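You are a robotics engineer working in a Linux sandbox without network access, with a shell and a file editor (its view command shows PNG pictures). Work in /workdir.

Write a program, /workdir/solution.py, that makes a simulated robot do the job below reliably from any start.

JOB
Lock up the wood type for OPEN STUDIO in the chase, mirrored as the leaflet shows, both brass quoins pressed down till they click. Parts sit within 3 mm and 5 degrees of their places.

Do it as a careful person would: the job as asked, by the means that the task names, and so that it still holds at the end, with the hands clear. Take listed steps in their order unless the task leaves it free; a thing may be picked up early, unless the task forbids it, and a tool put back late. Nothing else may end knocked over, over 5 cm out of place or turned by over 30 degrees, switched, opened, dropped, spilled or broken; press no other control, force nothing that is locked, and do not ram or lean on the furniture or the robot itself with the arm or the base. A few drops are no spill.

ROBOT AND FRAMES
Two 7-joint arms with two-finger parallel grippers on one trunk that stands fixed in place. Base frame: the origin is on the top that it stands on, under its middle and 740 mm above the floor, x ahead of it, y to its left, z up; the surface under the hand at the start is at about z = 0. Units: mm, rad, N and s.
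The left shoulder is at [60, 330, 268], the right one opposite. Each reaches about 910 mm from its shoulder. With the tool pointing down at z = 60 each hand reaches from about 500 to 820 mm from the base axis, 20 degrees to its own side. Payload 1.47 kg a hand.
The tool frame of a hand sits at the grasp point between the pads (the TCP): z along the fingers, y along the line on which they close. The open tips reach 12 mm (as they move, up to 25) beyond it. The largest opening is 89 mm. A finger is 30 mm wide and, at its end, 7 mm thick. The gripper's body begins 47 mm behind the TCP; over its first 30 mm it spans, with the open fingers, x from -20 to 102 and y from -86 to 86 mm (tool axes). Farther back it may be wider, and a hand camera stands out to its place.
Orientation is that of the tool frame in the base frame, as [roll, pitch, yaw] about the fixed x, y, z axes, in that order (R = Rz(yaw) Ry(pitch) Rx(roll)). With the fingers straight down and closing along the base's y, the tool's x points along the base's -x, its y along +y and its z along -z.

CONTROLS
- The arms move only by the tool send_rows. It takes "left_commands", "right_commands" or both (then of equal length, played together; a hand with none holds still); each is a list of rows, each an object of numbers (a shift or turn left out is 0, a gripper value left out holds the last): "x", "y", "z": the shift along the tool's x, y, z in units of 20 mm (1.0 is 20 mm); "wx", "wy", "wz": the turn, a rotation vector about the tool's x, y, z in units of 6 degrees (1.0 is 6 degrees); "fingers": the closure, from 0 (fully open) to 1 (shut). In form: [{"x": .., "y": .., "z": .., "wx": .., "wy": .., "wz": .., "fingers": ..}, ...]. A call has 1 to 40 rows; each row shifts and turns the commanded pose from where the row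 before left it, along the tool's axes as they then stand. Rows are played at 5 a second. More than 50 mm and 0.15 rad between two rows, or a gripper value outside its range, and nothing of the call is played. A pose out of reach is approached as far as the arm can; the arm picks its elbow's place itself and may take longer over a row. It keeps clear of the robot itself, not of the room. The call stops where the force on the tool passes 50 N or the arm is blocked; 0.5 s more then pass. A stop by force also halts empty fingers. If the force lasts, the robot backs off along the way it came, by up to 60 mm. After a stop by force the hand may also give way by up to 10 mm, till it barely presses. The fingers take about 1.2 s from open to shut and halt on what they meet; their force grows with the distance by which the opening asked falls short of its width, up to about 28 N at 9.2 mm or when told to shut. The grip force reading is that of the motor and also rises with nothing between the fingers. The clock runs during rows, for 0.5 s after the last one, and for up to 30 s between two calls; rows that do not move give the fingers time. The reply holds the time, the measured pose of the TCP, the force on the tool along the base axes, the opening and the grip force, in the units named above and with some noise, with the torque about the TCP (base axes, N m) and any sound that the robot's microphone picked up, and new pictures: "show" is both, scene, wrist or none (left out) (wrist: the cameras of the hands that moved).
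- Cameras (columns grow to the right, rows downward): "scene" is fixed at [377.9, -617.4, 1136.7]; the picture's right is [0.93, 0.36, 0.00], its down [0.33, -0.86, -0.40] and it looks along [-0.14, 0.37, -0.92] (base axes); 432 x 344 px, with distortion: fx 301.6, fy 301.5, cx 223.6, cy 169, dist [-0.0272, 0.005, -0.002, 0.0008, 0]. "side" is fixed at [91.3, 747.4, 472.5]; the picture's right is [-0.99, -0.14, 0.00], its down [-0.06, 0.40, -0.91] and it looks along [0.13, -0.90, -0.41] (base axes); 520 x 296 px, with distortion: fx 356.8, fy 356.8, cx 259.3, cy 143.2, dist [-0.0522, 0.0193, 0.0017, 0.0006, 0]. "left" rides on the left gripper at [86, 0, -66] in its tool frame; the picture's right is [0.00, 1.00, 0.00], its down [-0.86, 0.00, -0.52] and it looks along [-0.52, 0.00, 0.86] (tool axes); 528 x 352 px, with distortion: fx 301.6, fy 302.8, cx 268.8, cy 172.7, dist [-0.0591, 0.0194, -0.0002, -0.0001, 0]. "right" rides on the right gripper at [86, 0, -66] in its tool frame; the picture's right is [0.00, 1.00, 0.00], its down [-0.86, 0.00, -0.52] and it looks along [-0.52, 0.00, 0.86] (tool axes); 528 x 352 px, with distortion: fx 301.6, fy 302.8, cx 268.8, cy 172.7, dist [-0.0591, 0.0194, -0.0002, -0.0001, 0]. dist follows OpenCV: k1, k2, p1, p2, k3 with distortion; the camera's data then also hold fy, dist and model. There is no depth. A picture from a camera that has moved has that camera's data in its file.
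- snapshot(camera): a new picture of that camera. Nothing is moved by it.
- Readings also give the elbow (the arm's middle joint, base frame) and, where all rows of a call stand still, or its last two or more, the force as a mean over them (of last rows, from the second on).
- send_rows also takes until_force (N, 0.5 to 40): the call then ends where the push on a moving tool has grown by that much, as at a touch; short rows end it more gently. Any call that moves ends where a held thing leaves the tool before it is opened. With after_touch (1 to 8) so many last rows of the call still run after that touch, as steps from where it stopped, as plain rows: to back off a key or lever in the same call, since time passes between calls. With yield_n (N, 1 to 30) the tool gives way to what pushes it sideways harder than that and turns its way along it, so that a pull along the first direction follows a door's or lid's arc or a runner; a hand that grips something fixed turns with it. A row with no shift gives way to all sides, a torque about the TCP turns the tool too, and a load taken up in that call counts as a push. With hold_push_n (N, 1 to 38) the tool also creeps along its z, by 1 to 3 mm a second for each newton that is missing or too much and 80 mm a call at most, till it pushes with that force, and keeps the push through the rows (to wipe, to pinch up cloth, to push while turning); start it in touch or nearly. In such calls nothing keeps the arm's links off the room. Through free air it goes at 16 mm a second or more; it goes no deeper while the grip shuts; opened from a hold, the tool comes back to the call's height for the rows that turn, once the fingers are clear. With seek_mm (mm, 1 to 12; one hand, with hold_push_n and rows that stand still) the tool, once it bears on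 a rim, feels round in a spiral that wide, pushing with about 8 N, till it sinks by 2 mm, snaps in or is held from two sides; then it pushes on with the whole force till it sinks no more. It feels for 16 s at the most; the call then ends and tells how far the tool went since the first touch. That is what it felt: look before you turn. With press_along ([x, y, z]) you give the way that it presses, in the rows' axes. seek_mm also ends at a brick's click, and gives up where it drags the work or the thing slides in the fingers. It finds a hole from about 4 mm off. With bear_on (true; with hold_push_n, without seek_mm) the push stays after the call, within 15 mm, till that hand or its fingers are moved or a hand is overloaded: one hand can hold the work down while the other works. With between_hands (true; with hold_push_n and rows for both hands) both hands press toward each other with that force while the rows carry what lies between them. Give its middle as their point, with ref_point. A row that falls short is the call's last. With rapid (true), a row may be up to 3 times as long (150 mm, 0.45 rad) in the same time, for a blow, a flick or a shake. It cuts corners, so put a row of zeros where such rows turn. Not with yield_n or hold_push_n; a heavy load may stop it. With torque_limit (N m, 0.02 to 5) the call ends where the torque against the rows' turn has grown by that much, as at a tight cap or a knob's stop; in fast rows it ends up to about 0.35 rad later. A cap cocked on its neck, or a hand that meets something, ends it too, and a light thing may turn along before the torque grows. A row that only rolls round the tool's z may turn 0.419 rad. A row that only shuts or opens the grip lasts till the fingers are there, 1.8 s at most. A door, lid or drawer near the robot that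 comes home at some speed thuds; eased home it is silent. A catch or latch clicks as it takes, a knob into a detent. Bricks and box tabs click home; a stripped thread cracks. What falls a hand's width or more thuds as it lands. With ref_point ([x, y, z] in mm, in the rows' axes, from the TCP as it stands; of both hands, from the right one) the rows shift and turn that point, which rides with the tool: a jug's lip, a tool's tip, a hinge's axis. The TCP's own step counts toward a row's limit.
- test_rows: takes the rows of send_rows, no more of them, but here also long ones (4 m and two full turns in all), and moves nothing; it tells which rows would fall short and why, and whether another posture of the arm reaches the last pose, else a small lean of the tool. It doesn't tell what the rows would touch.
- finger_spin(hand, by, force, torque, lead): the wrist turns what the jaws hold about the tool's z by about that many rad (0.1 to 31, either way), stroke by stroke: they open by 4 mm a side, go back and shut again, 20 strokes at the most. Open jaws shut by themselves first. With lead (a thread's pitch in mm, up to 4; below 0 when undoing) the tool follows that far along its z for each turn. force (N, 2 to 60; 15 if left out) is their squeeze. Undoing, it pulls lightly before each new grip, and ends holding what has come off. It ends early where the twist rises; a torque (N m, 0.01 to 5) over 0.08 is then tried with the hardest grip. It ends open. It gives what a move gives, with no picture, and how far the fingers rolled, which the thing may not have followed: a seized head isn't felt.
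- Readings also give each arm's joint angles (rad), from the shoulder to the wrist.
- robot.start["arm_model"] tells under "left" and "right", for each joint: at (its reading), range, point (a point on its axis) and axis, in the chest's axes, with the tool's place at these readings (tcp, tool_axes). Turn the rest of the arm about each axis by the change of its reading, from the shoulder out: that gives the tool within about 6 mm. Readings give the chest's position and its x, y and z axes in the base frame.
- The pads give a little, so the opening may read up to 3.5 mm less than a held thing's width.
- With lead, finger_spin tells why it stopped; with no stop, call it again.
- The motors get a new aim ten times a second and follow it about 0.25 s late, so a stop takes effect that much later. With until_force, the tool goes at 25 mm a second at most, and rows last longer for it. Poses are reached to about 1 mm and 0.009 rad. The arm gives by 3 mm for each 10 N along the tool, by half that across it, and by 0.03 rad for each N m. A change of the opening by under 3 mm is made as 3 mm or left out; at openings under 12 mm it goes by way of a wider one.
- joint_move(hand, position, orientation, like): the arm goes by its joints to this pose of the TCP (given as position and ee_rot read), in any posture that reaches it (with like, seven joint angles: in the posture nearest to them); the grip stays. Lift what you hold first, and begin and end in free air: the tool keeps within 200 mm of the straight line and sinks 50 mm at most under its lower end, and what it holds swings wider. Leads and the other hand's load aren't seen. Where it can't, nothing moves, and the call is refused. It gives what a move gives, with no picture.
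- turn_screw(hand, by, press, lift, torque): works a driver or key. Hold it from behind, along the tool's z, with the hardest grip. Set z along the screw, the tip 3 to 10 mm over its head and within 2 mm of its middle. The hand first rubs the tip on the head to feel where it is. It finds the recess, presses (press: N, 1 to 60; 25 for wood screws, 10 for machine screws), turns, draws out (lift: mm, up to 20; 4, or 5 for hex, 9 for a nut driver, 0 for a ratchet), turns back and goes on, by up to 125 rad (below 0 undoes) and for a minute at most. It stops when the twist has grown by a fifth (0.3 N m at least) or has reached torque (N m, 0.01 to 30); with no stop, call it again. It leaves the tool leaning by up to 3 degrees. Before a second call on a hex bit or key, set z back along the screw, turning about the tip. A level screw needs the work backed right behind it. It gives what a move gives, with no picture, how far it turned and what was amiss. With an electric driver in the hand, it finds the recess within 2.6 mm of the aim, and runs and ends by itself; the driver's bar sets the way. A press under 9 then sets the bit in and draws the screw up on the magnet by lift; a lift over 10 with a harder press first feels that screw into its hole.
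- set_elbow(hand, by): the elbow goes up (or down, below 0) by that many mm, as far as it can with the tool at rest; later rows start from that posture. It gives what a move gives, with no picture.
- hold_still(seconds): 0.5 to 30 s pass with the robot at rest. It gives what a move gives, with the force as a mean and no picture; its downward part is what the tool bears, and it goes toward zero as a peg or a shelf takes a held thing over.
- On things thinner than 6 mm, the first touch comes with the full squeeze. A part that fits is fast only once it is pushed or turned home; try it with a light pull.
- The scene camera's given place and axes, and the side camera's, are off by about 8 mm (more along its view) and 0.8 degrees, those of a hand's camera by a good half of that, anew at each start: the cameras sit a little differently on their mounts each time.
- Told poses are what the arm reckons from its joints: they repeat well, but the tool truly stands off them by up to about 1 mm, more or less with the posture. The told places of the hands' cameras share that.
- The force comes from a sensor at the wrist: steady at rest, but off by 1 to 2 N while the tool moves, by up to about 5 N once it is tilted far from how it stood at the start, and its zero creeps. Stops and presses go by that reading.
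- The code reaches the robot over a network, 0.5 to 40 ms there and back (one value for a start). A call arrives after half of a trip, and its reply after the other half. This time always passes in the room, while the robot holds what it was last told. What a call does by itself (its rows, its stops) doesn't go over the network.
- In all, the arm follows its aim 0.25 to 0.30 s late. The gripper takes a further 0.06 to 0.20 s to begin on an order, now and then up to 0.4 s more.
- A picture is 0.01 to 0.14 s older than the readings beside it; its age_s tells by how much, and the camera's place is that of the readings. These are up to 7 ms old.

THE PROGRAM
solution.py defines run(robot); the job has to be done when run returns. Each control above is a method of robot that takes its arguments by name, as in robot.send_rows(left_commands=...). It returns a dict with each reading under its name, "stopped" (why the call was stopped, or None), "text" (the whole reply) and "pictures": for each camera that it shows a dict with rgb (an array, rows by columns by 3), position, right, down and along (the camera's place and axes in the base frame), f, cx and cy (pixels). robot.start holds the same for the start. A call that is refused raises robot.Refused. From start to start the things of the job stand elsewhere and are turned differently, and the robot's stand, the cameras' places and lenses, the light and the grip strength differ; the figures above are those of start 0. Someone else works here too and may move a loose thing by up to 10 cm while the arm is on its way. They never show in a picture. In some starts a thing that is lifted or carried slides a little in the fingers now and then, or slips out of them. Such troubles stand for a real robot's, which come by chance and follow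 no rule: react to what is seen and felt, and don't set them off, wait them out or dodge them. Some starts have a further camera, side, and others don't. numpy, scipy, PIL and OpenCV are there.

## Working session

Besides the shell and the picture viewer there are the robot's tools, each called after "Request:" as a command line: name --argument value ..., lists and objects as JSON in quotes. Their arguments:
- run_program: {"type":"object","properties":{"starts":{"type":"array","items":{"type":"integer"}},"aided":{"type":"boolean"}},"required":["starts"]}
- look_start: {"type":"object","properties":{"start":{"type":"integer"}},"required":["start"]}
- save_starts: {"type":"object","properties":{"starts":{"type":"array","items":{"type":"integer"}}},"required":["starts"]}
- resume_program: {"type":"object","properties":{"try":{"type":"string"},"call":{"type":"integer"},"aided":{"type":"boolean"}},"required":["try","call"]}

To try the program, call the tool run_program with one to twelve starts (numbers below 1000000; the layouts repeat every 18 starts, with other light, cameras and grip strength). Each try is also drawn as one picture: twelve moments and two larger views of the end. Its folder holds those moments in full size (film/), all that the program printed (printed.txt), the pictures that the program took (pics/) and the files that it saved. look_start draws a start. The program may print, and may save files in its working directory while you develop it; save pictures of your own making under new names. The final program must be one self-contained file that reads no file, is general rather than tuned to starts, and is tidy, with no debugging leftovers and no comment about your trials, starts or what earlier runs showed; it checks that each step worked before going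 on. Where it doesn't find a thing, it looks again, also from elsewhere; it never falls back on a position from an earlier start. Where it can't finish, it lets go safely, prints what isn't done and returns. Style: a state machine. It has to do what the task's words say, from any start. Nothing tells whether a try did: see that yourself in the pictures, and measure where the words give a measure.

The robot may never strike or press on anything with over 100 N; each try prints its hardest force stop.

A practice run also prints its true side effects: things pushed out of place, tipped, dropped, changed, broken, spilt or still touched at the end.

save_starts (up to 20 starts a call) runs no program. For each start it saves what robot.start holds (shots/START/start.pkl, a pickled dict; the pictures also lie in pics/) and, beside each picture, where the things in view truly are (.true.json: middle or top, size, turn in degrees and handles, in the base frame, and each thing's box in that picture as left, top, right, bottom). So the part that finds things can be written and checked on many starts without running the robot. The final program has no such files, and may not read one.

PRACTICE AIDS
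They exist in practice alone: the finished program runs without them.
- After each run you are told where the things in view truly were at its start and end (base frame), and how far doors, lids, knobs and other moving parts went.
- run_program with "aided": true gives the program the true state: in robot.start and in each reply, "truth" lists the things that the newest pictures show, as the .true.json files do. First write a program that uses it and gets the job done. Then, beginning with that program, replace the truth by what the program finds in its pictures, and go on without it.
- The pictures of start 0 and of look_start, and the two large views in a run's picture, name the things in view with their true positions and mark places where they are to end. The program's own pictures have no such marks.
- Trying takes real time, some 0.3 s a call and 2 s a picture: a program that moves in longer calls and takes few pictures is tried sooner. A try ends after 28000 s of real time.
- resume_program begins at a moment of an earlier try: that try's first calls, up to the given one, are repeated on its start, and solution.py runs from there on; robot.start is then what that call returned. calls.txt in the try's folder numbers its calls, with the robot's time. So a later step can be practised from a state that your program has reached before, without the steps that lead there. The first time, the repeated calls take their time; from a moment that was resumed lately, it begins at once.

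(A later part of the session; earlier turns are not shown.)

View /workdir/v/a.png

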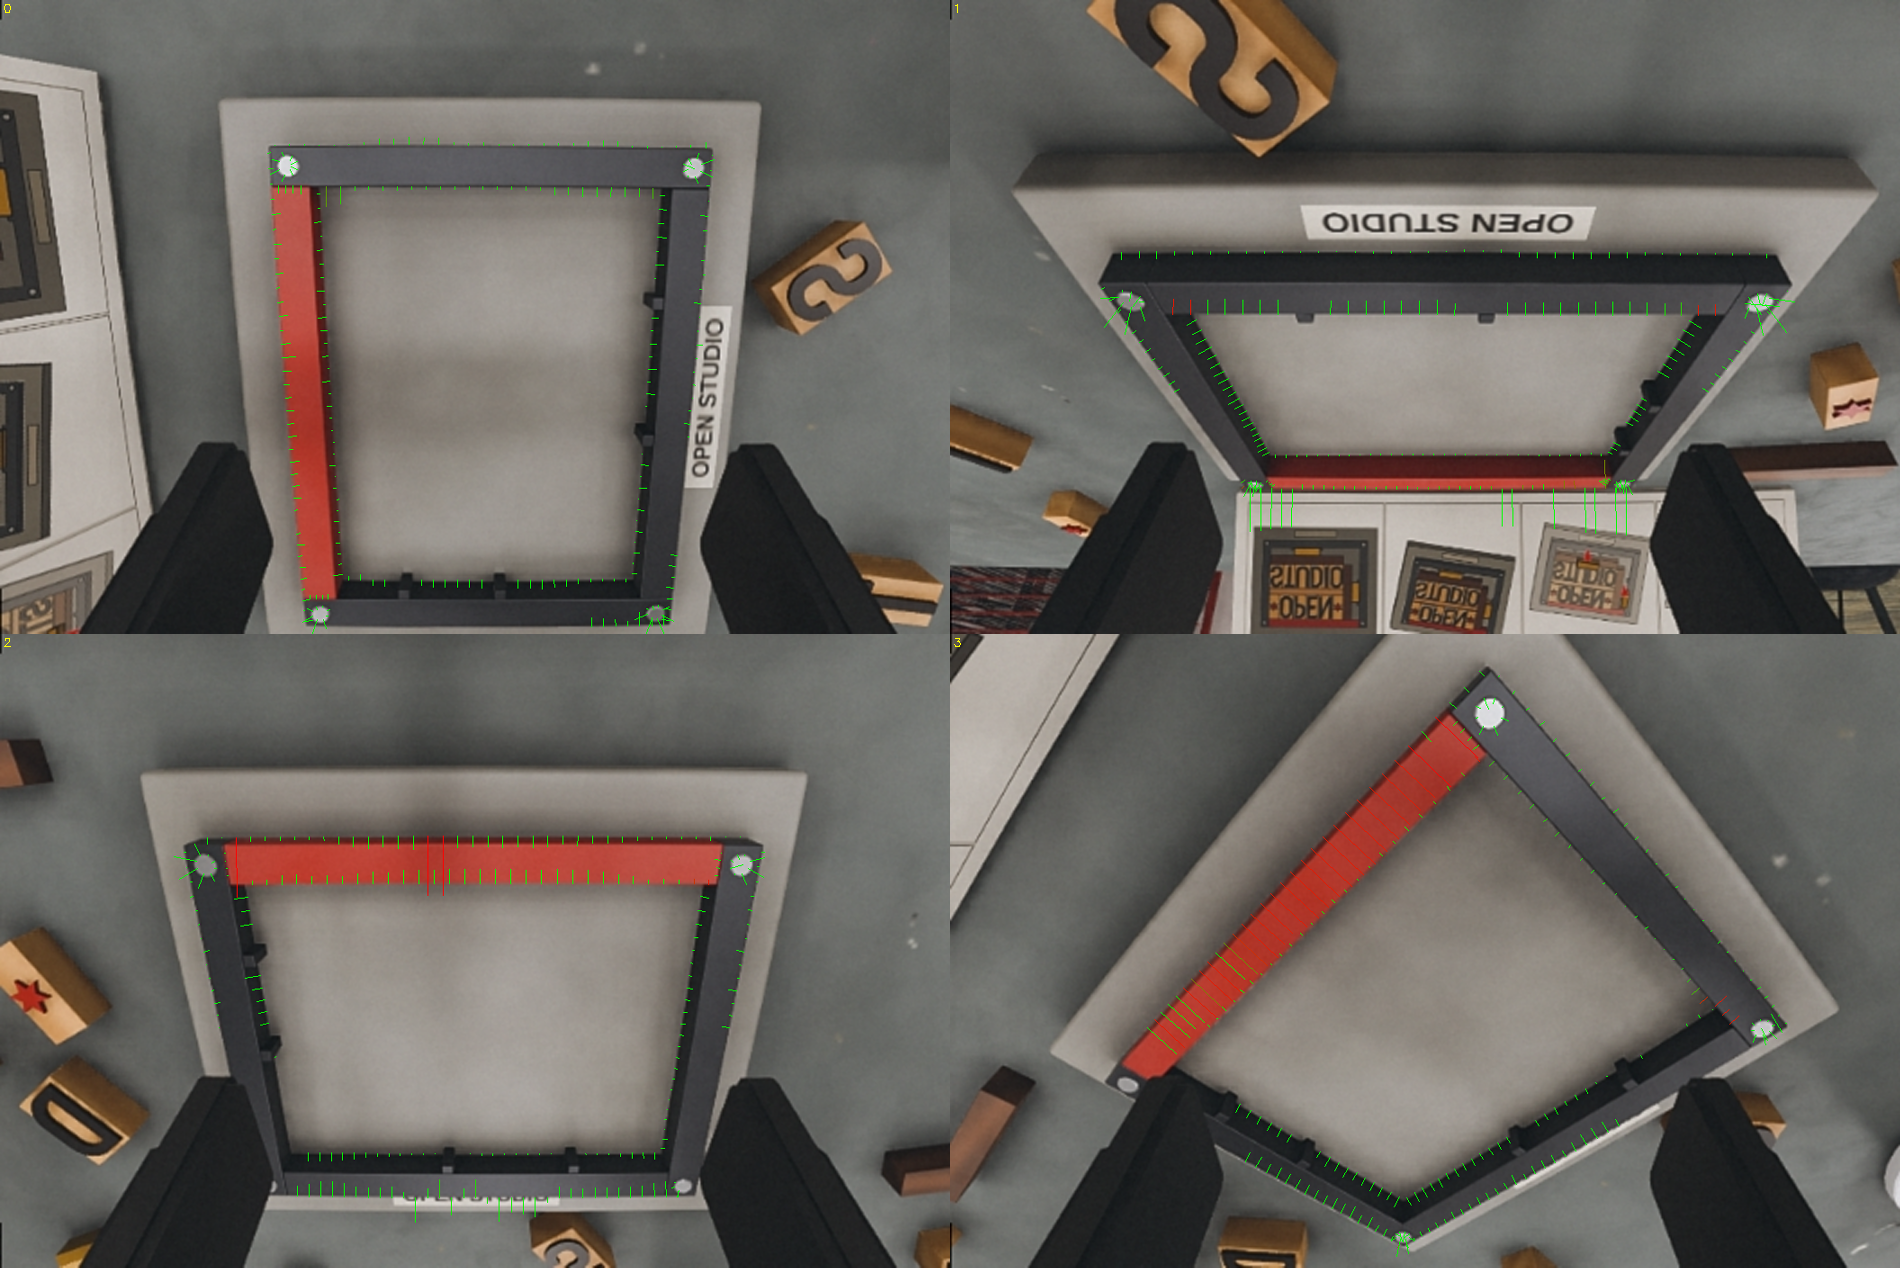

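```bash
cd /workdir && ls -la . src v runs | head -100 && cat src/a_geometry.py
```

```text
.:
total 92
drwxr-xr-x  8 agent agent 4096 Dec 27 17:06 .
drwxr-xr-x 22 root  root  4096 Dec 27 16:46 ..
-rw-r--r--  1 agent agent  941 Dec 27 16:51 e1.py
-rw-r--r--  1 agent agent 2553 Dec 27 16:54 e2.py
-rw-r--r--  1 agent agent  519 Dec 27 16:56 e3.py
-rw-r--r--  1 agent agent 2442 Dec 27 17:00 e4.py
-rw-r--r--  1 agent agent 3823 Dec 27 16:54 explib.py
-rw-r--r--  1 agent agent 1094 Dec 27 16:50 geo.py
-rw-r--r--  1 agent agent  575 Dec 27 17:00 kin0.py
-rw-r--r--  1 agent agent  792 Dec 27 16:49 mont.py
drwxr-xr-x  2 agent agent 4096 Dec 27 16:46 pics
-rw-r--r--  1 agent agent 1114 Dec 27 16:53 rect.py
drwxr-xr-x  7 agent agent 4096 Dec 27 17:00 runs
drwxr-xr-x 20 agent agent 4096 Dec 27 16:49 shots
-rw-r--r--  1 agent agent 6265 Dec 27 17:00 solution.py
drwxr-xr-x  2 agent agent 4096 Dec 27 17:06 src
drwxr-xr-x  3 agent agent 4096 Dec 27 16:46 start0
-rw-r--r--  1 agent agent  512 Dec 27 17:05 t1.py
-rw-r--r--  1 agent agent  832 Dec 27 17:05 t2.py
-rw-r--r--  1 agent agent 2107 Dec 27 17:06 t3.py
-rw-r--r--  1 agent agent  743 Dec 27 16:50 tab.py
drwxr-xr-x  2 agent agent 4096 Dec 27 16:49 v

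runs:
total 28
drwxr-xr-x 7 agent agent 4096 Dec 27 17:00 .
drwxr-xr-x 8 agent agent 4096 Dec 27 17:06 ..
drwxr-xr-x 3 agent agent 4096 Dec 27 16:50 002_start3
drwxr-xr-x 4 agent agent 4096 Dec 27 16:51 003_start0
drwxr-xr-x 4 agent agent 4096 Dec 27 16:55 004_start0
drwxr-xr-x 4 agent agent 4096 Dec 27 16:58 005_start0
drwxr-xr-x 4 agent agent 4096 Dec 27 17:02 006_start0

src:
total 28
drwxr-xr-x 2 agent agent 4096 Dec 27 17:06 .
drwxr-xr-x 8 agent agent 4096 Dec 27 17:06 ..
-rw-r--r-- 1 agent agent 3476 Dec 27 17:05 a_geometry.py
-rw-r--r-- 1 agent agent 4201 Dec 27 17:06 b_models.py
-rw-r--r-- 1 agent agent 7134 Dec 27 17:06 c_vision.py

v:
total 8040
drwxr-xr-x 2 agent agent    4096 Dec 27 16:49 .
drwxr-xr-x 8 agent agent    4096 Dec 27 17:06 ..
-rw-r--r-- 1 agent agent 2652641 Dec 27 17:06 a.png
-rw-r--r-- 1 agent agent 2331395 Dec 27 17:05 b.png
-rw-r--r-- 1 agent agent 3233814 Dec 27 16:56 c.png
"""Lock up the wood type for OPEN STUDIO in the chase, as the leaflet shows it.

Lengths are in mm and angles in degrees unless a name says otherwise. A pose is a 4 x 4 matrix.
"""
import itertools
from dataclasses import dataclass, field

import cv2
import numpy as np
from scipy.optimize import least_squares
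from scipy.spatial import ConvexHull
from scipy.spatial.transform import Rotation

# ------------------------------------------------------------------------------------ geometry

X, Y, Z = np.eye(3)


def unit(v):
    return v / np.maximum(np.linalg.norm(v, axis=-1, keepdims=True), 1e-9)


def wrap(angle):
    return (angle + 180.0) % 360.0 - 180.0


def frame(rotation=np.eye(3), position=(0, 0, 0)):
    pose = np.eye(4)
    pose[:3, :3], pose[:3, 3] = rotation, position
    return pose


def shift(x=0.0, y=0.0, z=0.0):
    return frame(position=(x, y, z))


def turn(axis, angle):
    return frame(cv2.Rodrigues(np.radians(angle) * np.asarray(axis, float))[0])


def twist(step):
    """The pose of a shift and a rotation vector (rad)."""
    return frame(cv2.Rodrigues(np.array(step[3:], float))[0], step[:3])


def inverse(pose):
    return frame(pose[:3, :3].T, -pose[:3, :3].T @ pose[:3, 3])


def apply(pose, points):
    return np.asarray(points, float) @ pose[:3, :3].T + pose[:3, 3]


def moved(pose, offset):
    return frame(pose[:3, :3], pose[:3, 3] + offset)


def rotation_between(a, b):
    """The rotation vector (rad, in the axes of pose a) that turns a into b."""
    return Rotation.from_matrix(a[:3, :3].T @ b[:3, :3]).as_rotvec()


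def angle_between(a, b):
    return np.degrees(np.arccos(np.clip((np.sum(a[:3, :3] * b[:3, :3]) - 1) / 2, -1, 1)))


def distance(a, b):
    return np.linalg.norm(a[:3, 3] - b[:3, 3])


def blend(a, b, share):
    return moved(a @ twist(np.r_[0, 0, 0, share * rotation_between(a, b)]), share * (b[:3, 3] - a[:3, 3]))


def heading(vector):
    return np.degrees(np.arctan2(vector[..., 1], vector[..., 0]))


def direction(angle):
    return np.array([np.cos(np.radians(angle)), np.sin(np.radians(angle)), 0.0])


@dataclass
class Box:
    pose: np.ndarray
    half: np.ndarray

    @staticmethod
    def between(low, high, pose=np.eye(4)):
        low, high = np.array(low, float), np.array(high, float)
        return Box(pose @ shift(*(low + high) / 2), np.abs(high - low) / 2)

    def placed(self, pose):
        return Box(pose @ self.pose, self.half)

    def corners(self):
        return apply(self.pose, np.array(list(itertools.product((-1, 1), repeat=3))) * self.half)

    def surface(self, spacing):
        ticks = [np.linspace(-h, h, int(np.ceil(2 * h / spacing)) + 1) for h in self.half]
        grid = np.stack(np.meshgrid(*ticks), -1).reshape(-1, 3)
        return apply(self.pose, grid[(np.abs(grid) > self.half - 1e-6).any(1)])

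    def gap(self, points):
        """The signed distance of each point from the box."""
        over = np.abs((points - self.pose[:3, 3]) @ self.pose[:3, :3]) - self.half
        return np.linalg.norm(np.maximum(over, 0), axis=-1) + np.minimum(over.max(-1), 0)

    def hides(self, points, eye):
        """Whether the box stands between the eye and each point."""
        start = (points - self.pose[:3, 3]) @ self.pose[:3, :3]
        way = (eye - points) @ self.pose[:3, :3] + 1e-9
        a, b = (-self.half - start) / way, (self.half - start) / way
        return np.maximum(np.minimum(a, b).max(-1), 0.003) < np.minimum(np.maximum(a, b).min(-1), 1)
```

```bash
cd /workdir && cat src/b_models.py src/c_vision.py && cat explib.py && cat mont.py geo.py tab.py
```

```text
# ------------------------------------------------------------------------------------ what things look like

WOOD, INK, STAR, DARK, LIGHT = range(5)
# For each kind of edge: the mix of log colours that is greater inside it than outside.
POLARITY = np.array([[1, 0, -1], [-1, 0, 1], [1, -1, 0], [0, -1, 0], [0, 1, 0]], float)


@dataclass
class Edges:
    """Points along edges, with the normals of the two faces that meet there."""
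    point: np.ndarray
    tangent: np.ndarray
    first: np.ndarray
    second: np.ndarray
    style: np.ndarray
    crease: np.ndarray

    @staticmethod
    def join(pieces):
        return Edges(*(np.concatenate(column) for column in zip(*(vars(e).values() for e in pieces))))

    @staticmethod
    def line(a, b, first, second, style, spacing, crease=False):
        a, b = np.array(a, float), np.array(b, float)
        count = max(1, int(round(np.linalg.norm(b - a) / spacing)))
        point = a + (b - a) * ((np.arange(count) + 0.5) / count)[:, None]
        return Edges(point, *(np.tile(v, (count, 1)) for v in (unit(b - a), first, second)),
                     np.full(count, style), np.full(count, crease))

    @staticmethod
    def prism(ring, low, high, style, spacing, crease=False):
        """The edges of an upright prism; its matter lies to the left of the ring's way round."""
        ring = np.c_[ring, np.zeros(len(ring))]
        ahead = np.roll(ring, -1, 0)
        sides = np.cross(unit(ahead - ring), Z)
        pieces = []
        for a, b, side, before in zip(ring, ahead, sides, np.roll(sides, 1, 0)):
            pieces.append(Edges.line(a + high * Z, b + high * Z, Z, side, style, spacing, crease))
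            pieces.append(Edges.line(a + low * Z, b + low * Z, side, -Z, style, spacing, crease))
            if crease:
                pieces.append(Edges.line(a + low * Z, a + high * Z, before, side, style, spacing, crease))
        return Edges.join(pieces)

    def placed(self, pose):
        rotation = pose[:3, :3].T
        return Edges(apply(pose, self.point), self.tangent @ rotation, self.first @ rotation,
                     self.second @ rotation, self.style, self.crease)

    def only(self, keep):
        return Edges(*(column[keep] for column in vars(self).values()))


def rectangle(x0, y0, x1, y1):
    return np.array([(x0, y0), (x1, y0), (x1, y1), (x0, y1)], float)


def star_ring(outer, inner):
    return np.array([(inner if k % 2 else outer) * direction(90 + 30 * k)[:2] for k in range(12)])


# The chase's frame: x to the right and y toward the red head bar, as the leaflet draws it,
# with the origin on the stone, in the inner corner where the type is packed.
WIDTH, DEPTH, WALL, WALL_HEIGHT = 192.5, 147.0, 16.0, 14.0
STONE_HEIGHT, RIM = 20.0, (22.0, 26.0)
LUG = 5.0
LUGS = [Box.between((x - 2.5, -DEPTH, 0), (x + 2.5, LUG - DEPTH, WALL_HEIGHT)) for x in (-48, -110)]
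LUGS += [Box.between((-WIDTH, y - 2.5, 0), (LUG - WIDTH, y + 2.5, WALL_HEIGHT)) for y in (-33, -79)]
WALLS = [Box.between((-WIDTH - WALL, 0, 0), (WALL, WALL, WALL_HEIGHT)),
         Box.between((-WIDTH - WALL, -DEPTH - WALL, 0), (WALL, -DEPTH, WALL_HEIGHT)),
         Box.between((0, -DEPTH, 0), (WALL, 0, WALL_HEIGHT)),
         Box.between((-WIDTH - WALL, -DEPTH, 0), (-WIDTH, 0, WALL_HEIGHT))]
STONE = Box.between((-WIDTH - WALL - RIM[0], -DEPTH - WALL - RIM[1], -STONE_HEIGHT), (WALL + RIM[0], WALL + RIM[1], 0))
CHASE_MIDDLE = np.array([-WIDTH / 2, -DEPTH / 2, 0])


def chase_edges():
    pieces = [Edges.prism(rectangle(-WIDTH - WALL, -DEPTH - WALL, WALL, WALL), 0, WALL_HEIGHT, DARK, 6),
              Edges.prism(rectangle(-WIDTH, -DEPTH, 0, 0)[::-1], 0, WALL_HEIGHT, DARK, 6)]
    for x in (-WIDTH, 0):
        pieces.append(Edges.line((x, 2, WALL_HEIGHT), (x, WALL - 2, WALL_HEIGHT), Z, np.sign(x + 1) * 1e-3 * X - Z, STAR, 3))
    circle = np.array([4.2 * direction(a)[:2] for a in range(0, 360, 45)])
    for centre in rectangle(-WIDTH - WALL / 2, -DEPTH - WALL / 2, WALL / 2, WALL / 2):
        pieces.append(Edges.prism(circle + centre, WALL_HEIGHT, WALL_HEIGHT + 0.4, LIGHT, 6))
    edges = Edges.join(pieces)
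    return edges.only(np.min([lug.gap(edges.point) for lug in LUGS], 0) > 4)


CHASE_EDGES = chase_edges()

# ------------------------------------------------------------------------------------ pictures

class View:
    """A picture with its camera; `mount` corrects the camera's told pose."""

    def __init__(self, picture, mount=np.eye(4), screens=()):
        axes = np.array([picture['right'], picture['down'], picture['along']], float).T
        self.told = frame(Rotation.from_matrix(axes).as_matrix(), picture['position'])
        self.pose = self.told @ mount
        self.screens = list(screens)
        self.focal = np.array([picture['f'], picture.get('fy', picture['f'])], float)
        self.centre = np.array([picture['cx'], picture['cy']], float)
        self.lens = np.array(picture.get('dist', np.zeros(5)), float)
        self.rgb = cv2.GaussianBlur(np.asarray(picture['rgb'], np.float32), (0, 0), 0.7)
        self.size = np.array(self.rgb.shape[1::-1])

    @property
    def eye(self):
        return self.pose[:3, 3]

    def project(self, points):
        local = (points - self.eye) @ self.pose[:3, :3]
        flat = np.clip(local[..., :2] / np.maximum(local[..., 2:], 1.0), -3, 3)
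        x, y = flat[..., 0], flat[..., 1]
        k1, k2, p1, p2, k3 = self.lens
        r2 = np.minimum(x * x + y * y, 2.0)
        radial = 1 + r2 * (k1 + r2 * (k2 + r2 * k3))
        bent = np.stack([x * radial + 2 * p1 * x * y + p2 * (r2 + 2 * x * x),
                         y * radial + 2 * p2 * x * y + p1 * (r2 + 2 * y * y)], -1)
        return np.where(local[..., 2:] > 1.0, bent * self.focal + self.centre, -1e3)

    def rays(self, pixels):
        matrix = np.array([[self.focal[0], 0, self.centre[0]], [0, self.focal[1], self.centre[1]], [0, 0, 1]])
        flat = cv2.undistortPoints(np.array(pixels, float).reshape(-1, 1, 2), matrix, self.lens).reshape(-1, 2)
        return np.c_[flat, np.ones(len(flat))] @ self.pose[:3, :3].T

    def at_height(self, pixels, height):
        rays = self.rays(pixels)
        return self.eye + rays * ((height - self.eye[2]) / np.minimum(rays[:, 2], -1e-3))[:, None]

    def inside(self, pixels, border=3):
        return ((pixels > border) & (pixels < self.size - 1 - border)).all(-1)

    def shows(self, points, screens=(), border=3):
        seen = self.inside(self.project(points), border)
        for screen in itertools.chain(self.screens, screens):
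            seen &= ~screen.hides(points, self.eye)
        return seen

    def sample(self, pixels, image=None):
        pixels = pixels.astype(np.float32)
        return cv2.remap(self.rgb if image is None else image, pixels[..., 0], pixels[..., 1],
                         cv2.INTER_LINEAR, borderMode=cv2.BORDER_REPLICATE)

    def visible_edges(self, edges, screens=()):
        """The edges in sight, and which of them are outlines rather than creases."""
        toward = unit(self.eye - edges.point)
        first, second = (edges.first * toward).sum(1), (edges.second * toward).sum(1)
        outline = (first > 0) != (second > 0)
        keep = outline | (edges.crease & (np.minimum(first, second) > 0.12))
        keep[keep] = self.shows(edges.point[keep], screens)
        return edges.only(keep), outline[keep]

    def find_edges(self, edges, outline, reach):
        """For each edge point: its pixel, outward normal, the offset to the best edge found, and its strength."""
        pixel = self.project(edges.point)
        along = unit(self.project(edges.point + 0.5 * edges.tangent) - pixel)
        normal = along[:, ::-1] * (1, -1)
        outward = self.project(edges.point + unit(edges.first + edges.second)) - pixel
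        normal *= np.where((normal * outward).sum(1) < 0, -1, 1)[:, None]
        steps = np.arange(-np.ceil(2 * reach) - 2, np.ceil(2 * reach) + 2.1, 0.5)
        line = pixel[:, None] + steps[:, None] * normal[:, None]
        profile = sum(self.sample(line + k * along[:, None]) for k in (-0.8, 0, 0.8)) / 3
        change = profile[:, 4:-2] - profile[:, 2:-4]
        inner, outer = profile[:, :-6], profile[:, 6:]
        grey = change.mean(2, keepdims=True)
        slope = np.sqrt(grey[..., 0] ** 2 + 3 * ((change - grey) ** 2).sum(2))
        level = 25 + 0.5 * (inner + outer).mean(2)
        sense = (np.log((inner + 8) / (outer + 8)) * POLARITY[edges.style][:, None]).sum(2)
        gate = np.where(outline[:, None], np.clip(0.45 + 7 * sense, 0.1, 1), 0.8)
        strength = gate * np.tanh(np.maximum(slope - 1.2, 0) / level / 0.09)
        offsets = steps[3:-3]
        peak = (slope >= np.roll(slope, 1, 1)) & (slope > np.roll(slope, -1, 1))
        peak[:, [0, -1]] = False
        best = np.argmax(peak * strength * np.exp(-0.5 * (offsets / reach) ** 2), 1)
        row = np.arange(len(best))
        before, at, after = (slope[row, best + k] for k in (-1, 0, 1))
        fine = np.clip(0.25 * (after - before) / np.maximum(2 * at - before - after, 1e-3), -0.3, 0.3)
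        return pixel, normal, offsets[best] + fine, (peak * strength)[row, best]


FLAT = np.array([30, 30, 1e-3, 1e-5, 1e-5, 0.5])
FREE = np.array([30, 30, 30, 0.5, 0.5, 0.5])


def fit_pose(views, edges, pose, spread, reaches=(3, 2, 1.5, 1, 1), screens=(), axes=np.eye(4), sieve=None):
    """Moves a model onto the edges in the pictures.

    `spread` says how far it may shift and turn (rad) along the given axes. Returns the pose, the
    share of its edges that the pictures bear out, and how many edge points were in sight.
    """
    pivot = frame(axes[:3, :3], apply(pose, edges.point.mean(0)))
    start, total, support, count = inverse(pivot) @ pose, np.zeros(6), 0.0, 0
    for reach in reaches:
        placed = edges.placed(pose)
        rows, offsets, strengths, weights = [], [], [], []
        for view in views:
            seen, outline = view.visible_edges(placed.only(sieve(pose, view.eye)) if sieve else placed, screens)
            if not len(outline):
                continue
            pixel, normal, offset, strength = view.find_edges(seen, outline, reach)
            pull = np.stack([((view.project(seen.point + 0.2 * axis) - pixel) * normal).sum(1) / 0.2
                             for axis in pivot[:3, :3].T], 1)
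            lever = (seen.point - pivot[:3, 3]) @ pivot[:3, :3] - total[:3]
            rows.append(np.c_[pull, np.cross(lever, pull)])
            offsets.append(offset)
            strengths.append(strength)
            weights.append(np.where(outline, 1.0, 0.5))
        count = sum(map(len, offsets))
        if count < 8:
            return pose, 0.0, count
        rows, offsets, strengths, weights = map(np.concatenate, (rows, offsets, strengths, weights))
        step = np.zeros(6)
        for scale in (reach, 0.6 * reach, 0.4 * reach, 0.4 * reach):
            weight = weights * strengths / (1 + ((offsets - rows @ step) / scale) ** 2) / 0.8 ** 2
            step = np.linalg.solve(rows.T @ (rows * weight[:, None]) + np.diag(spread ** -2.0),
                                   rows.T @ (weight * offsets) - total / spread ** 2)
        total += step
        pose = pivot @ twist(total) @ start
        support = np.average(strengths * np.exp(-0.5 * ((offsets - rows @ step) / 0.8) ** 2), weights=weights)
    return pose, support, count

import numpy as np, cv2, time, pickle
from scipy.spatial.transform import Rotation as Rot

def rpy(r): return Rot.from_euler('xyz', r).as_matrix()
def rz(a): return Rot.from_euler('z', a).as_matrix()
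def ry(a): return Rot.from_euler('y', a).as_matrix()
def rx(a): return Rot.from_euler('x', a).as_matrix()
DOWN = np.diag([-1., 1, -1])
def down(yaw=0., tilt=0.): return rz(np.radians(yaw)) @ ry(-np.radians(tilt)) @ DOWN

class Bot:
    def __init__(s, robot):
        s.r = robot; s.last = robot.start
        s.cmd = {h: s.pose(h) for h in ('left', 'right')}
    def pose(s, h):
        return np.array(s.last[h + '_position'], float), rpy(s.last[h + '_ee_rot'])
    def rows(s, p0, R0, p1, R1, step=45., turn=0.14, n=1):
        w = Rot.from_matrix(R0.T @ R1).as_rotvec()
        n = max(n, int(np.ceil(max(np.linalg.norm(p1 - p0) / step, np.linalg.norm(w) / turn))))
        out = []; R = R0
        for i in range(n):
            d = R.T @ (p1 - p0) / n / 20; v = np.degrees(w / n) / 6
            out.append(dict(x=d[0], y=d[1], z=d[2], wx=v[0], wy=v[1], wz=v[2]))
            R = R @ Rot.from_rotvec(w / n).as_matrix()
        return [{k: float(v) for k, v in r.items()} for r in out]
    def go(s, h, *way, fingers=None, step=45., still=0, n=1, **kw):
        p, R = s.pose(h); rows = []
        for p1, R1 in way:
            p1 = np.array(p1, float)
            rows += s.rows(p, R, p1, R1, step, n=n); p, R = p1, R1
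        rows += [dict(x=0.) for _ in range(still)]
        if fingers is not None: rows[0]['fingers'] = fingers
        while len(rows) > 40:
            s.last = s.r.send_rows(**{h + '_commands': rows[:40]}); rows = rows[40:]
        s.last = s.r.send_rows(**{h + '_commands': rows}, **kw)
        q, Q = s.pose(h)
        print(f"{s.last['clock']:.1f} {h} at {q} err {np.round(q-p,1)} rot {np.round(np.degrees(Rot.from_matrix(Q@R.T).as_rotvec()),2)} F {s.last[h+'_contact_force']} w {s.last[h+'_width']} g {s.last[h+'_grasp_force']} stop {s.last['stopped']}")
        return s.last

SH = {'left': np.array([60., 330]), 'right': np.array([60., -330])}
def wrap(a): return (a + 180) % 360 - 180
def azim(h, p): return np.degrees(np.arctan2(p[1] - SH[h][1], p[0] - SH[h][0]))
def yaw_of(R): return np.degrees(np.arctan2(-R[0, 1], R[1, 1]))
def travel(b, h, p1, R1, z=None, **kw):
    """round the own pedestal, wrist within its range"""
    p0, R0 = b.pose(h); p1 = np.array(p1, float)
    q7 = np.degrees(b.last[h + '_joint angles'][6])
    a0, a1 = azim(h, p0), azim(h, p1)
    rho0 = 180 + (q7 if h == 'left' else -q7)
    rho0 += wrap(yaw_of(R0) - a0 - rho0)
    rho1 = (yaw_of(R1) - a1) % 360
    r0, r1 = np.linalg.norm(p0[:2] - SH[h]), np.linalg.norm(p1[:2] - SH[h])
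    T0 = rz(-np.radians(yaw_of(R0))) @ R0; T1 = rz(-np.radians(yaw_of(R1))) @ R1
    w = Rot.from_matrix(T0.T @ T1).as_rotvec()
    z = max(p0[2], p1[2]) if z is None else max(z, p0[2], p1[2])
    n = int(np.ceil(max(1, np.hypot(r1 - r0, np.radians(a1 - a0) * max(r0, r1)) / 45, np.hypot(abs(a1 + rho1 - a0 - rho0), np.degrees(np.linalg.norm(w))) / 7.9)))
    way = [(np.r_[p0[:2], z], R0)]
    for i in range(1, n + 1):
        t = i / n; a = np.radians(a0 + (a1 - a0) * t); r = r0 + (r1 - r0) * t
        way.append((np.r_[SH[h] + r * np.array([np.cos(a), np.sin(a)]), z], rz(a + np.radians(rho0 + (rho1 - rho0) * t)) @ T0 @ Rot.from_rotvec(w * t).as_matrix()))
    way.append((p1, R1))
    return b.go(h, *way, **kw)
def viewpose(target, dist, yaw, tilt, drop=0.):
    R = down(yaw, tilt)
    a = np.radians(31.1 + drop)
    along = R @ np.array([-np.sin(a), 0, np.cos(a)])
    return np.array(target, float) - dist * along - R @ np.array([86., 0, -66]), R
def look(b, h, target, dist, yaw, tilt, drop=0., z=None, **kw):
    return travel(b, h, *viewpose(target, dist, yaw, tilt, drop), z=z, show='wrist', still=1, **kw)
import sys, cv2, numpy as np
def mont(files, out, cols=3, scale=1.0, labels=None):
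    ims=[cv2.imread(f) if isinstance(f,str) else f for f in files]
    ims=[cv2.resize(i,None,fx=scale,fy=scale,interpolation=cv2.INTER_CUBIC) for i in ims]
    h=max(i.shape[0] for i in ims); w=max(i.shape[1] for i in ims)
    rows=(len(ims)+cols-1)//cols
    M=np.zeros((rows*h,cols*w,3),np.uint8)
    for k,i in enumerate(ims):
        M[k//cols*h:k//cols*h+i.shape[0],k%cols*w:k%cols*w+i.shape[1]]=i
        t=labels[k] if labels else (files[k][-28:] if isinstance(files[k],str) else str(k))
        cv2.putText(M,t,(k%cols*w+3,k//cols*h+12),cv2.FONT_HERSHEY_SIMPLEX,0.4,(0,255,255),1)
    cv2.imwrite(out,M)
if __name__=='__main__':
    mont(sys.argv[4:],sys.argv[1],int(sys.argv[2]),float(sys.argv[3]))
import numpy as np, cv2, json, pickle
from scipy.spatial.transform import Rotation as Rot
def loadpic(path):
    d=json.load(open(path[:-4]+'.json'))
    d={k:(np.array(v) if isinstance(v,list) else v) for k,v in d.items()}
    d['rgb']=cv2.imread(path)[:,:,::-1].copy()
    return d
def KD(p):
    return np.array([[p['f'],0,p['cx']],[0,p.get('fy',p['f']),p['cy']],[0,0,1.]]),np.array(p.get('dist',[0]*5),float)
def ray(p,uv):
    K,D=KD(p)
    n=cv2.undistortPoints(np.array(uv,float).reshape(-1,1,2),K,D).reshape(-1,2)
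    return n[:,:1]*p['right']+n[:,1:]*p['down']+p['along']
def onz(p,uv,z):
    r=ray(p,uv); t=(z-p['position'][2])/r[:,2]
    return p['position']+r*t[:,None]
def proj(p,X):
    K,D=KD(p)
    X=np.array(X,float).reshape(-1,3)-p['position']
    c=X@np.array([p['right'],p['down'],p['along']]).T
    return cv2.projectPoints(c,np.zeros(3),np.zeros(3),K,D)[0].reshape(-1,2)
def tri(obs):
    A=np.zeros((3,3));b=np.zeros(3)
    for p,uv in obs:
        r=ray(p,uv)[0]; r/=np.linalg.norm(r); M=np.eye(3)-np.outer(r,r); A+=M;b+=M@p['position']
    return np.linalg.solve(A,b)
import json,glob,pickle
for s in range(18):
    T={}
    for f in glob.glob(f'shots/{s}/pics/*.true.json'):
        for t in json.load(open(f))['things']:
            T[(t['name'],tuple(t['centre']))]=t
    d=pickle.load(open(f'shots/{s}/start.pkl','rb'))
    print('---',s,list(d['pictures']),d['left_position'],d['left_ee_rot'],d['right_position'],d['right_ee_rot'],d['chest position'], d['pictures']['left']['f'],d['pictures']['left']['rgb'].shape)
    print('  '+'; '.join(f"{k[0].replace('letter ','').replace(' block','')} {int(t['centre'][0])},{int(t['centre'][1])},{int(t['centre'][2])} y{int(t['yaw'])}"+(f" T{t['tilt']}" if t['tilt'] else '')+(str(t['size']) if s<1 or 'quoin' in k[0] and s<4 else '') for k,t in sorted(T.items())))
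```

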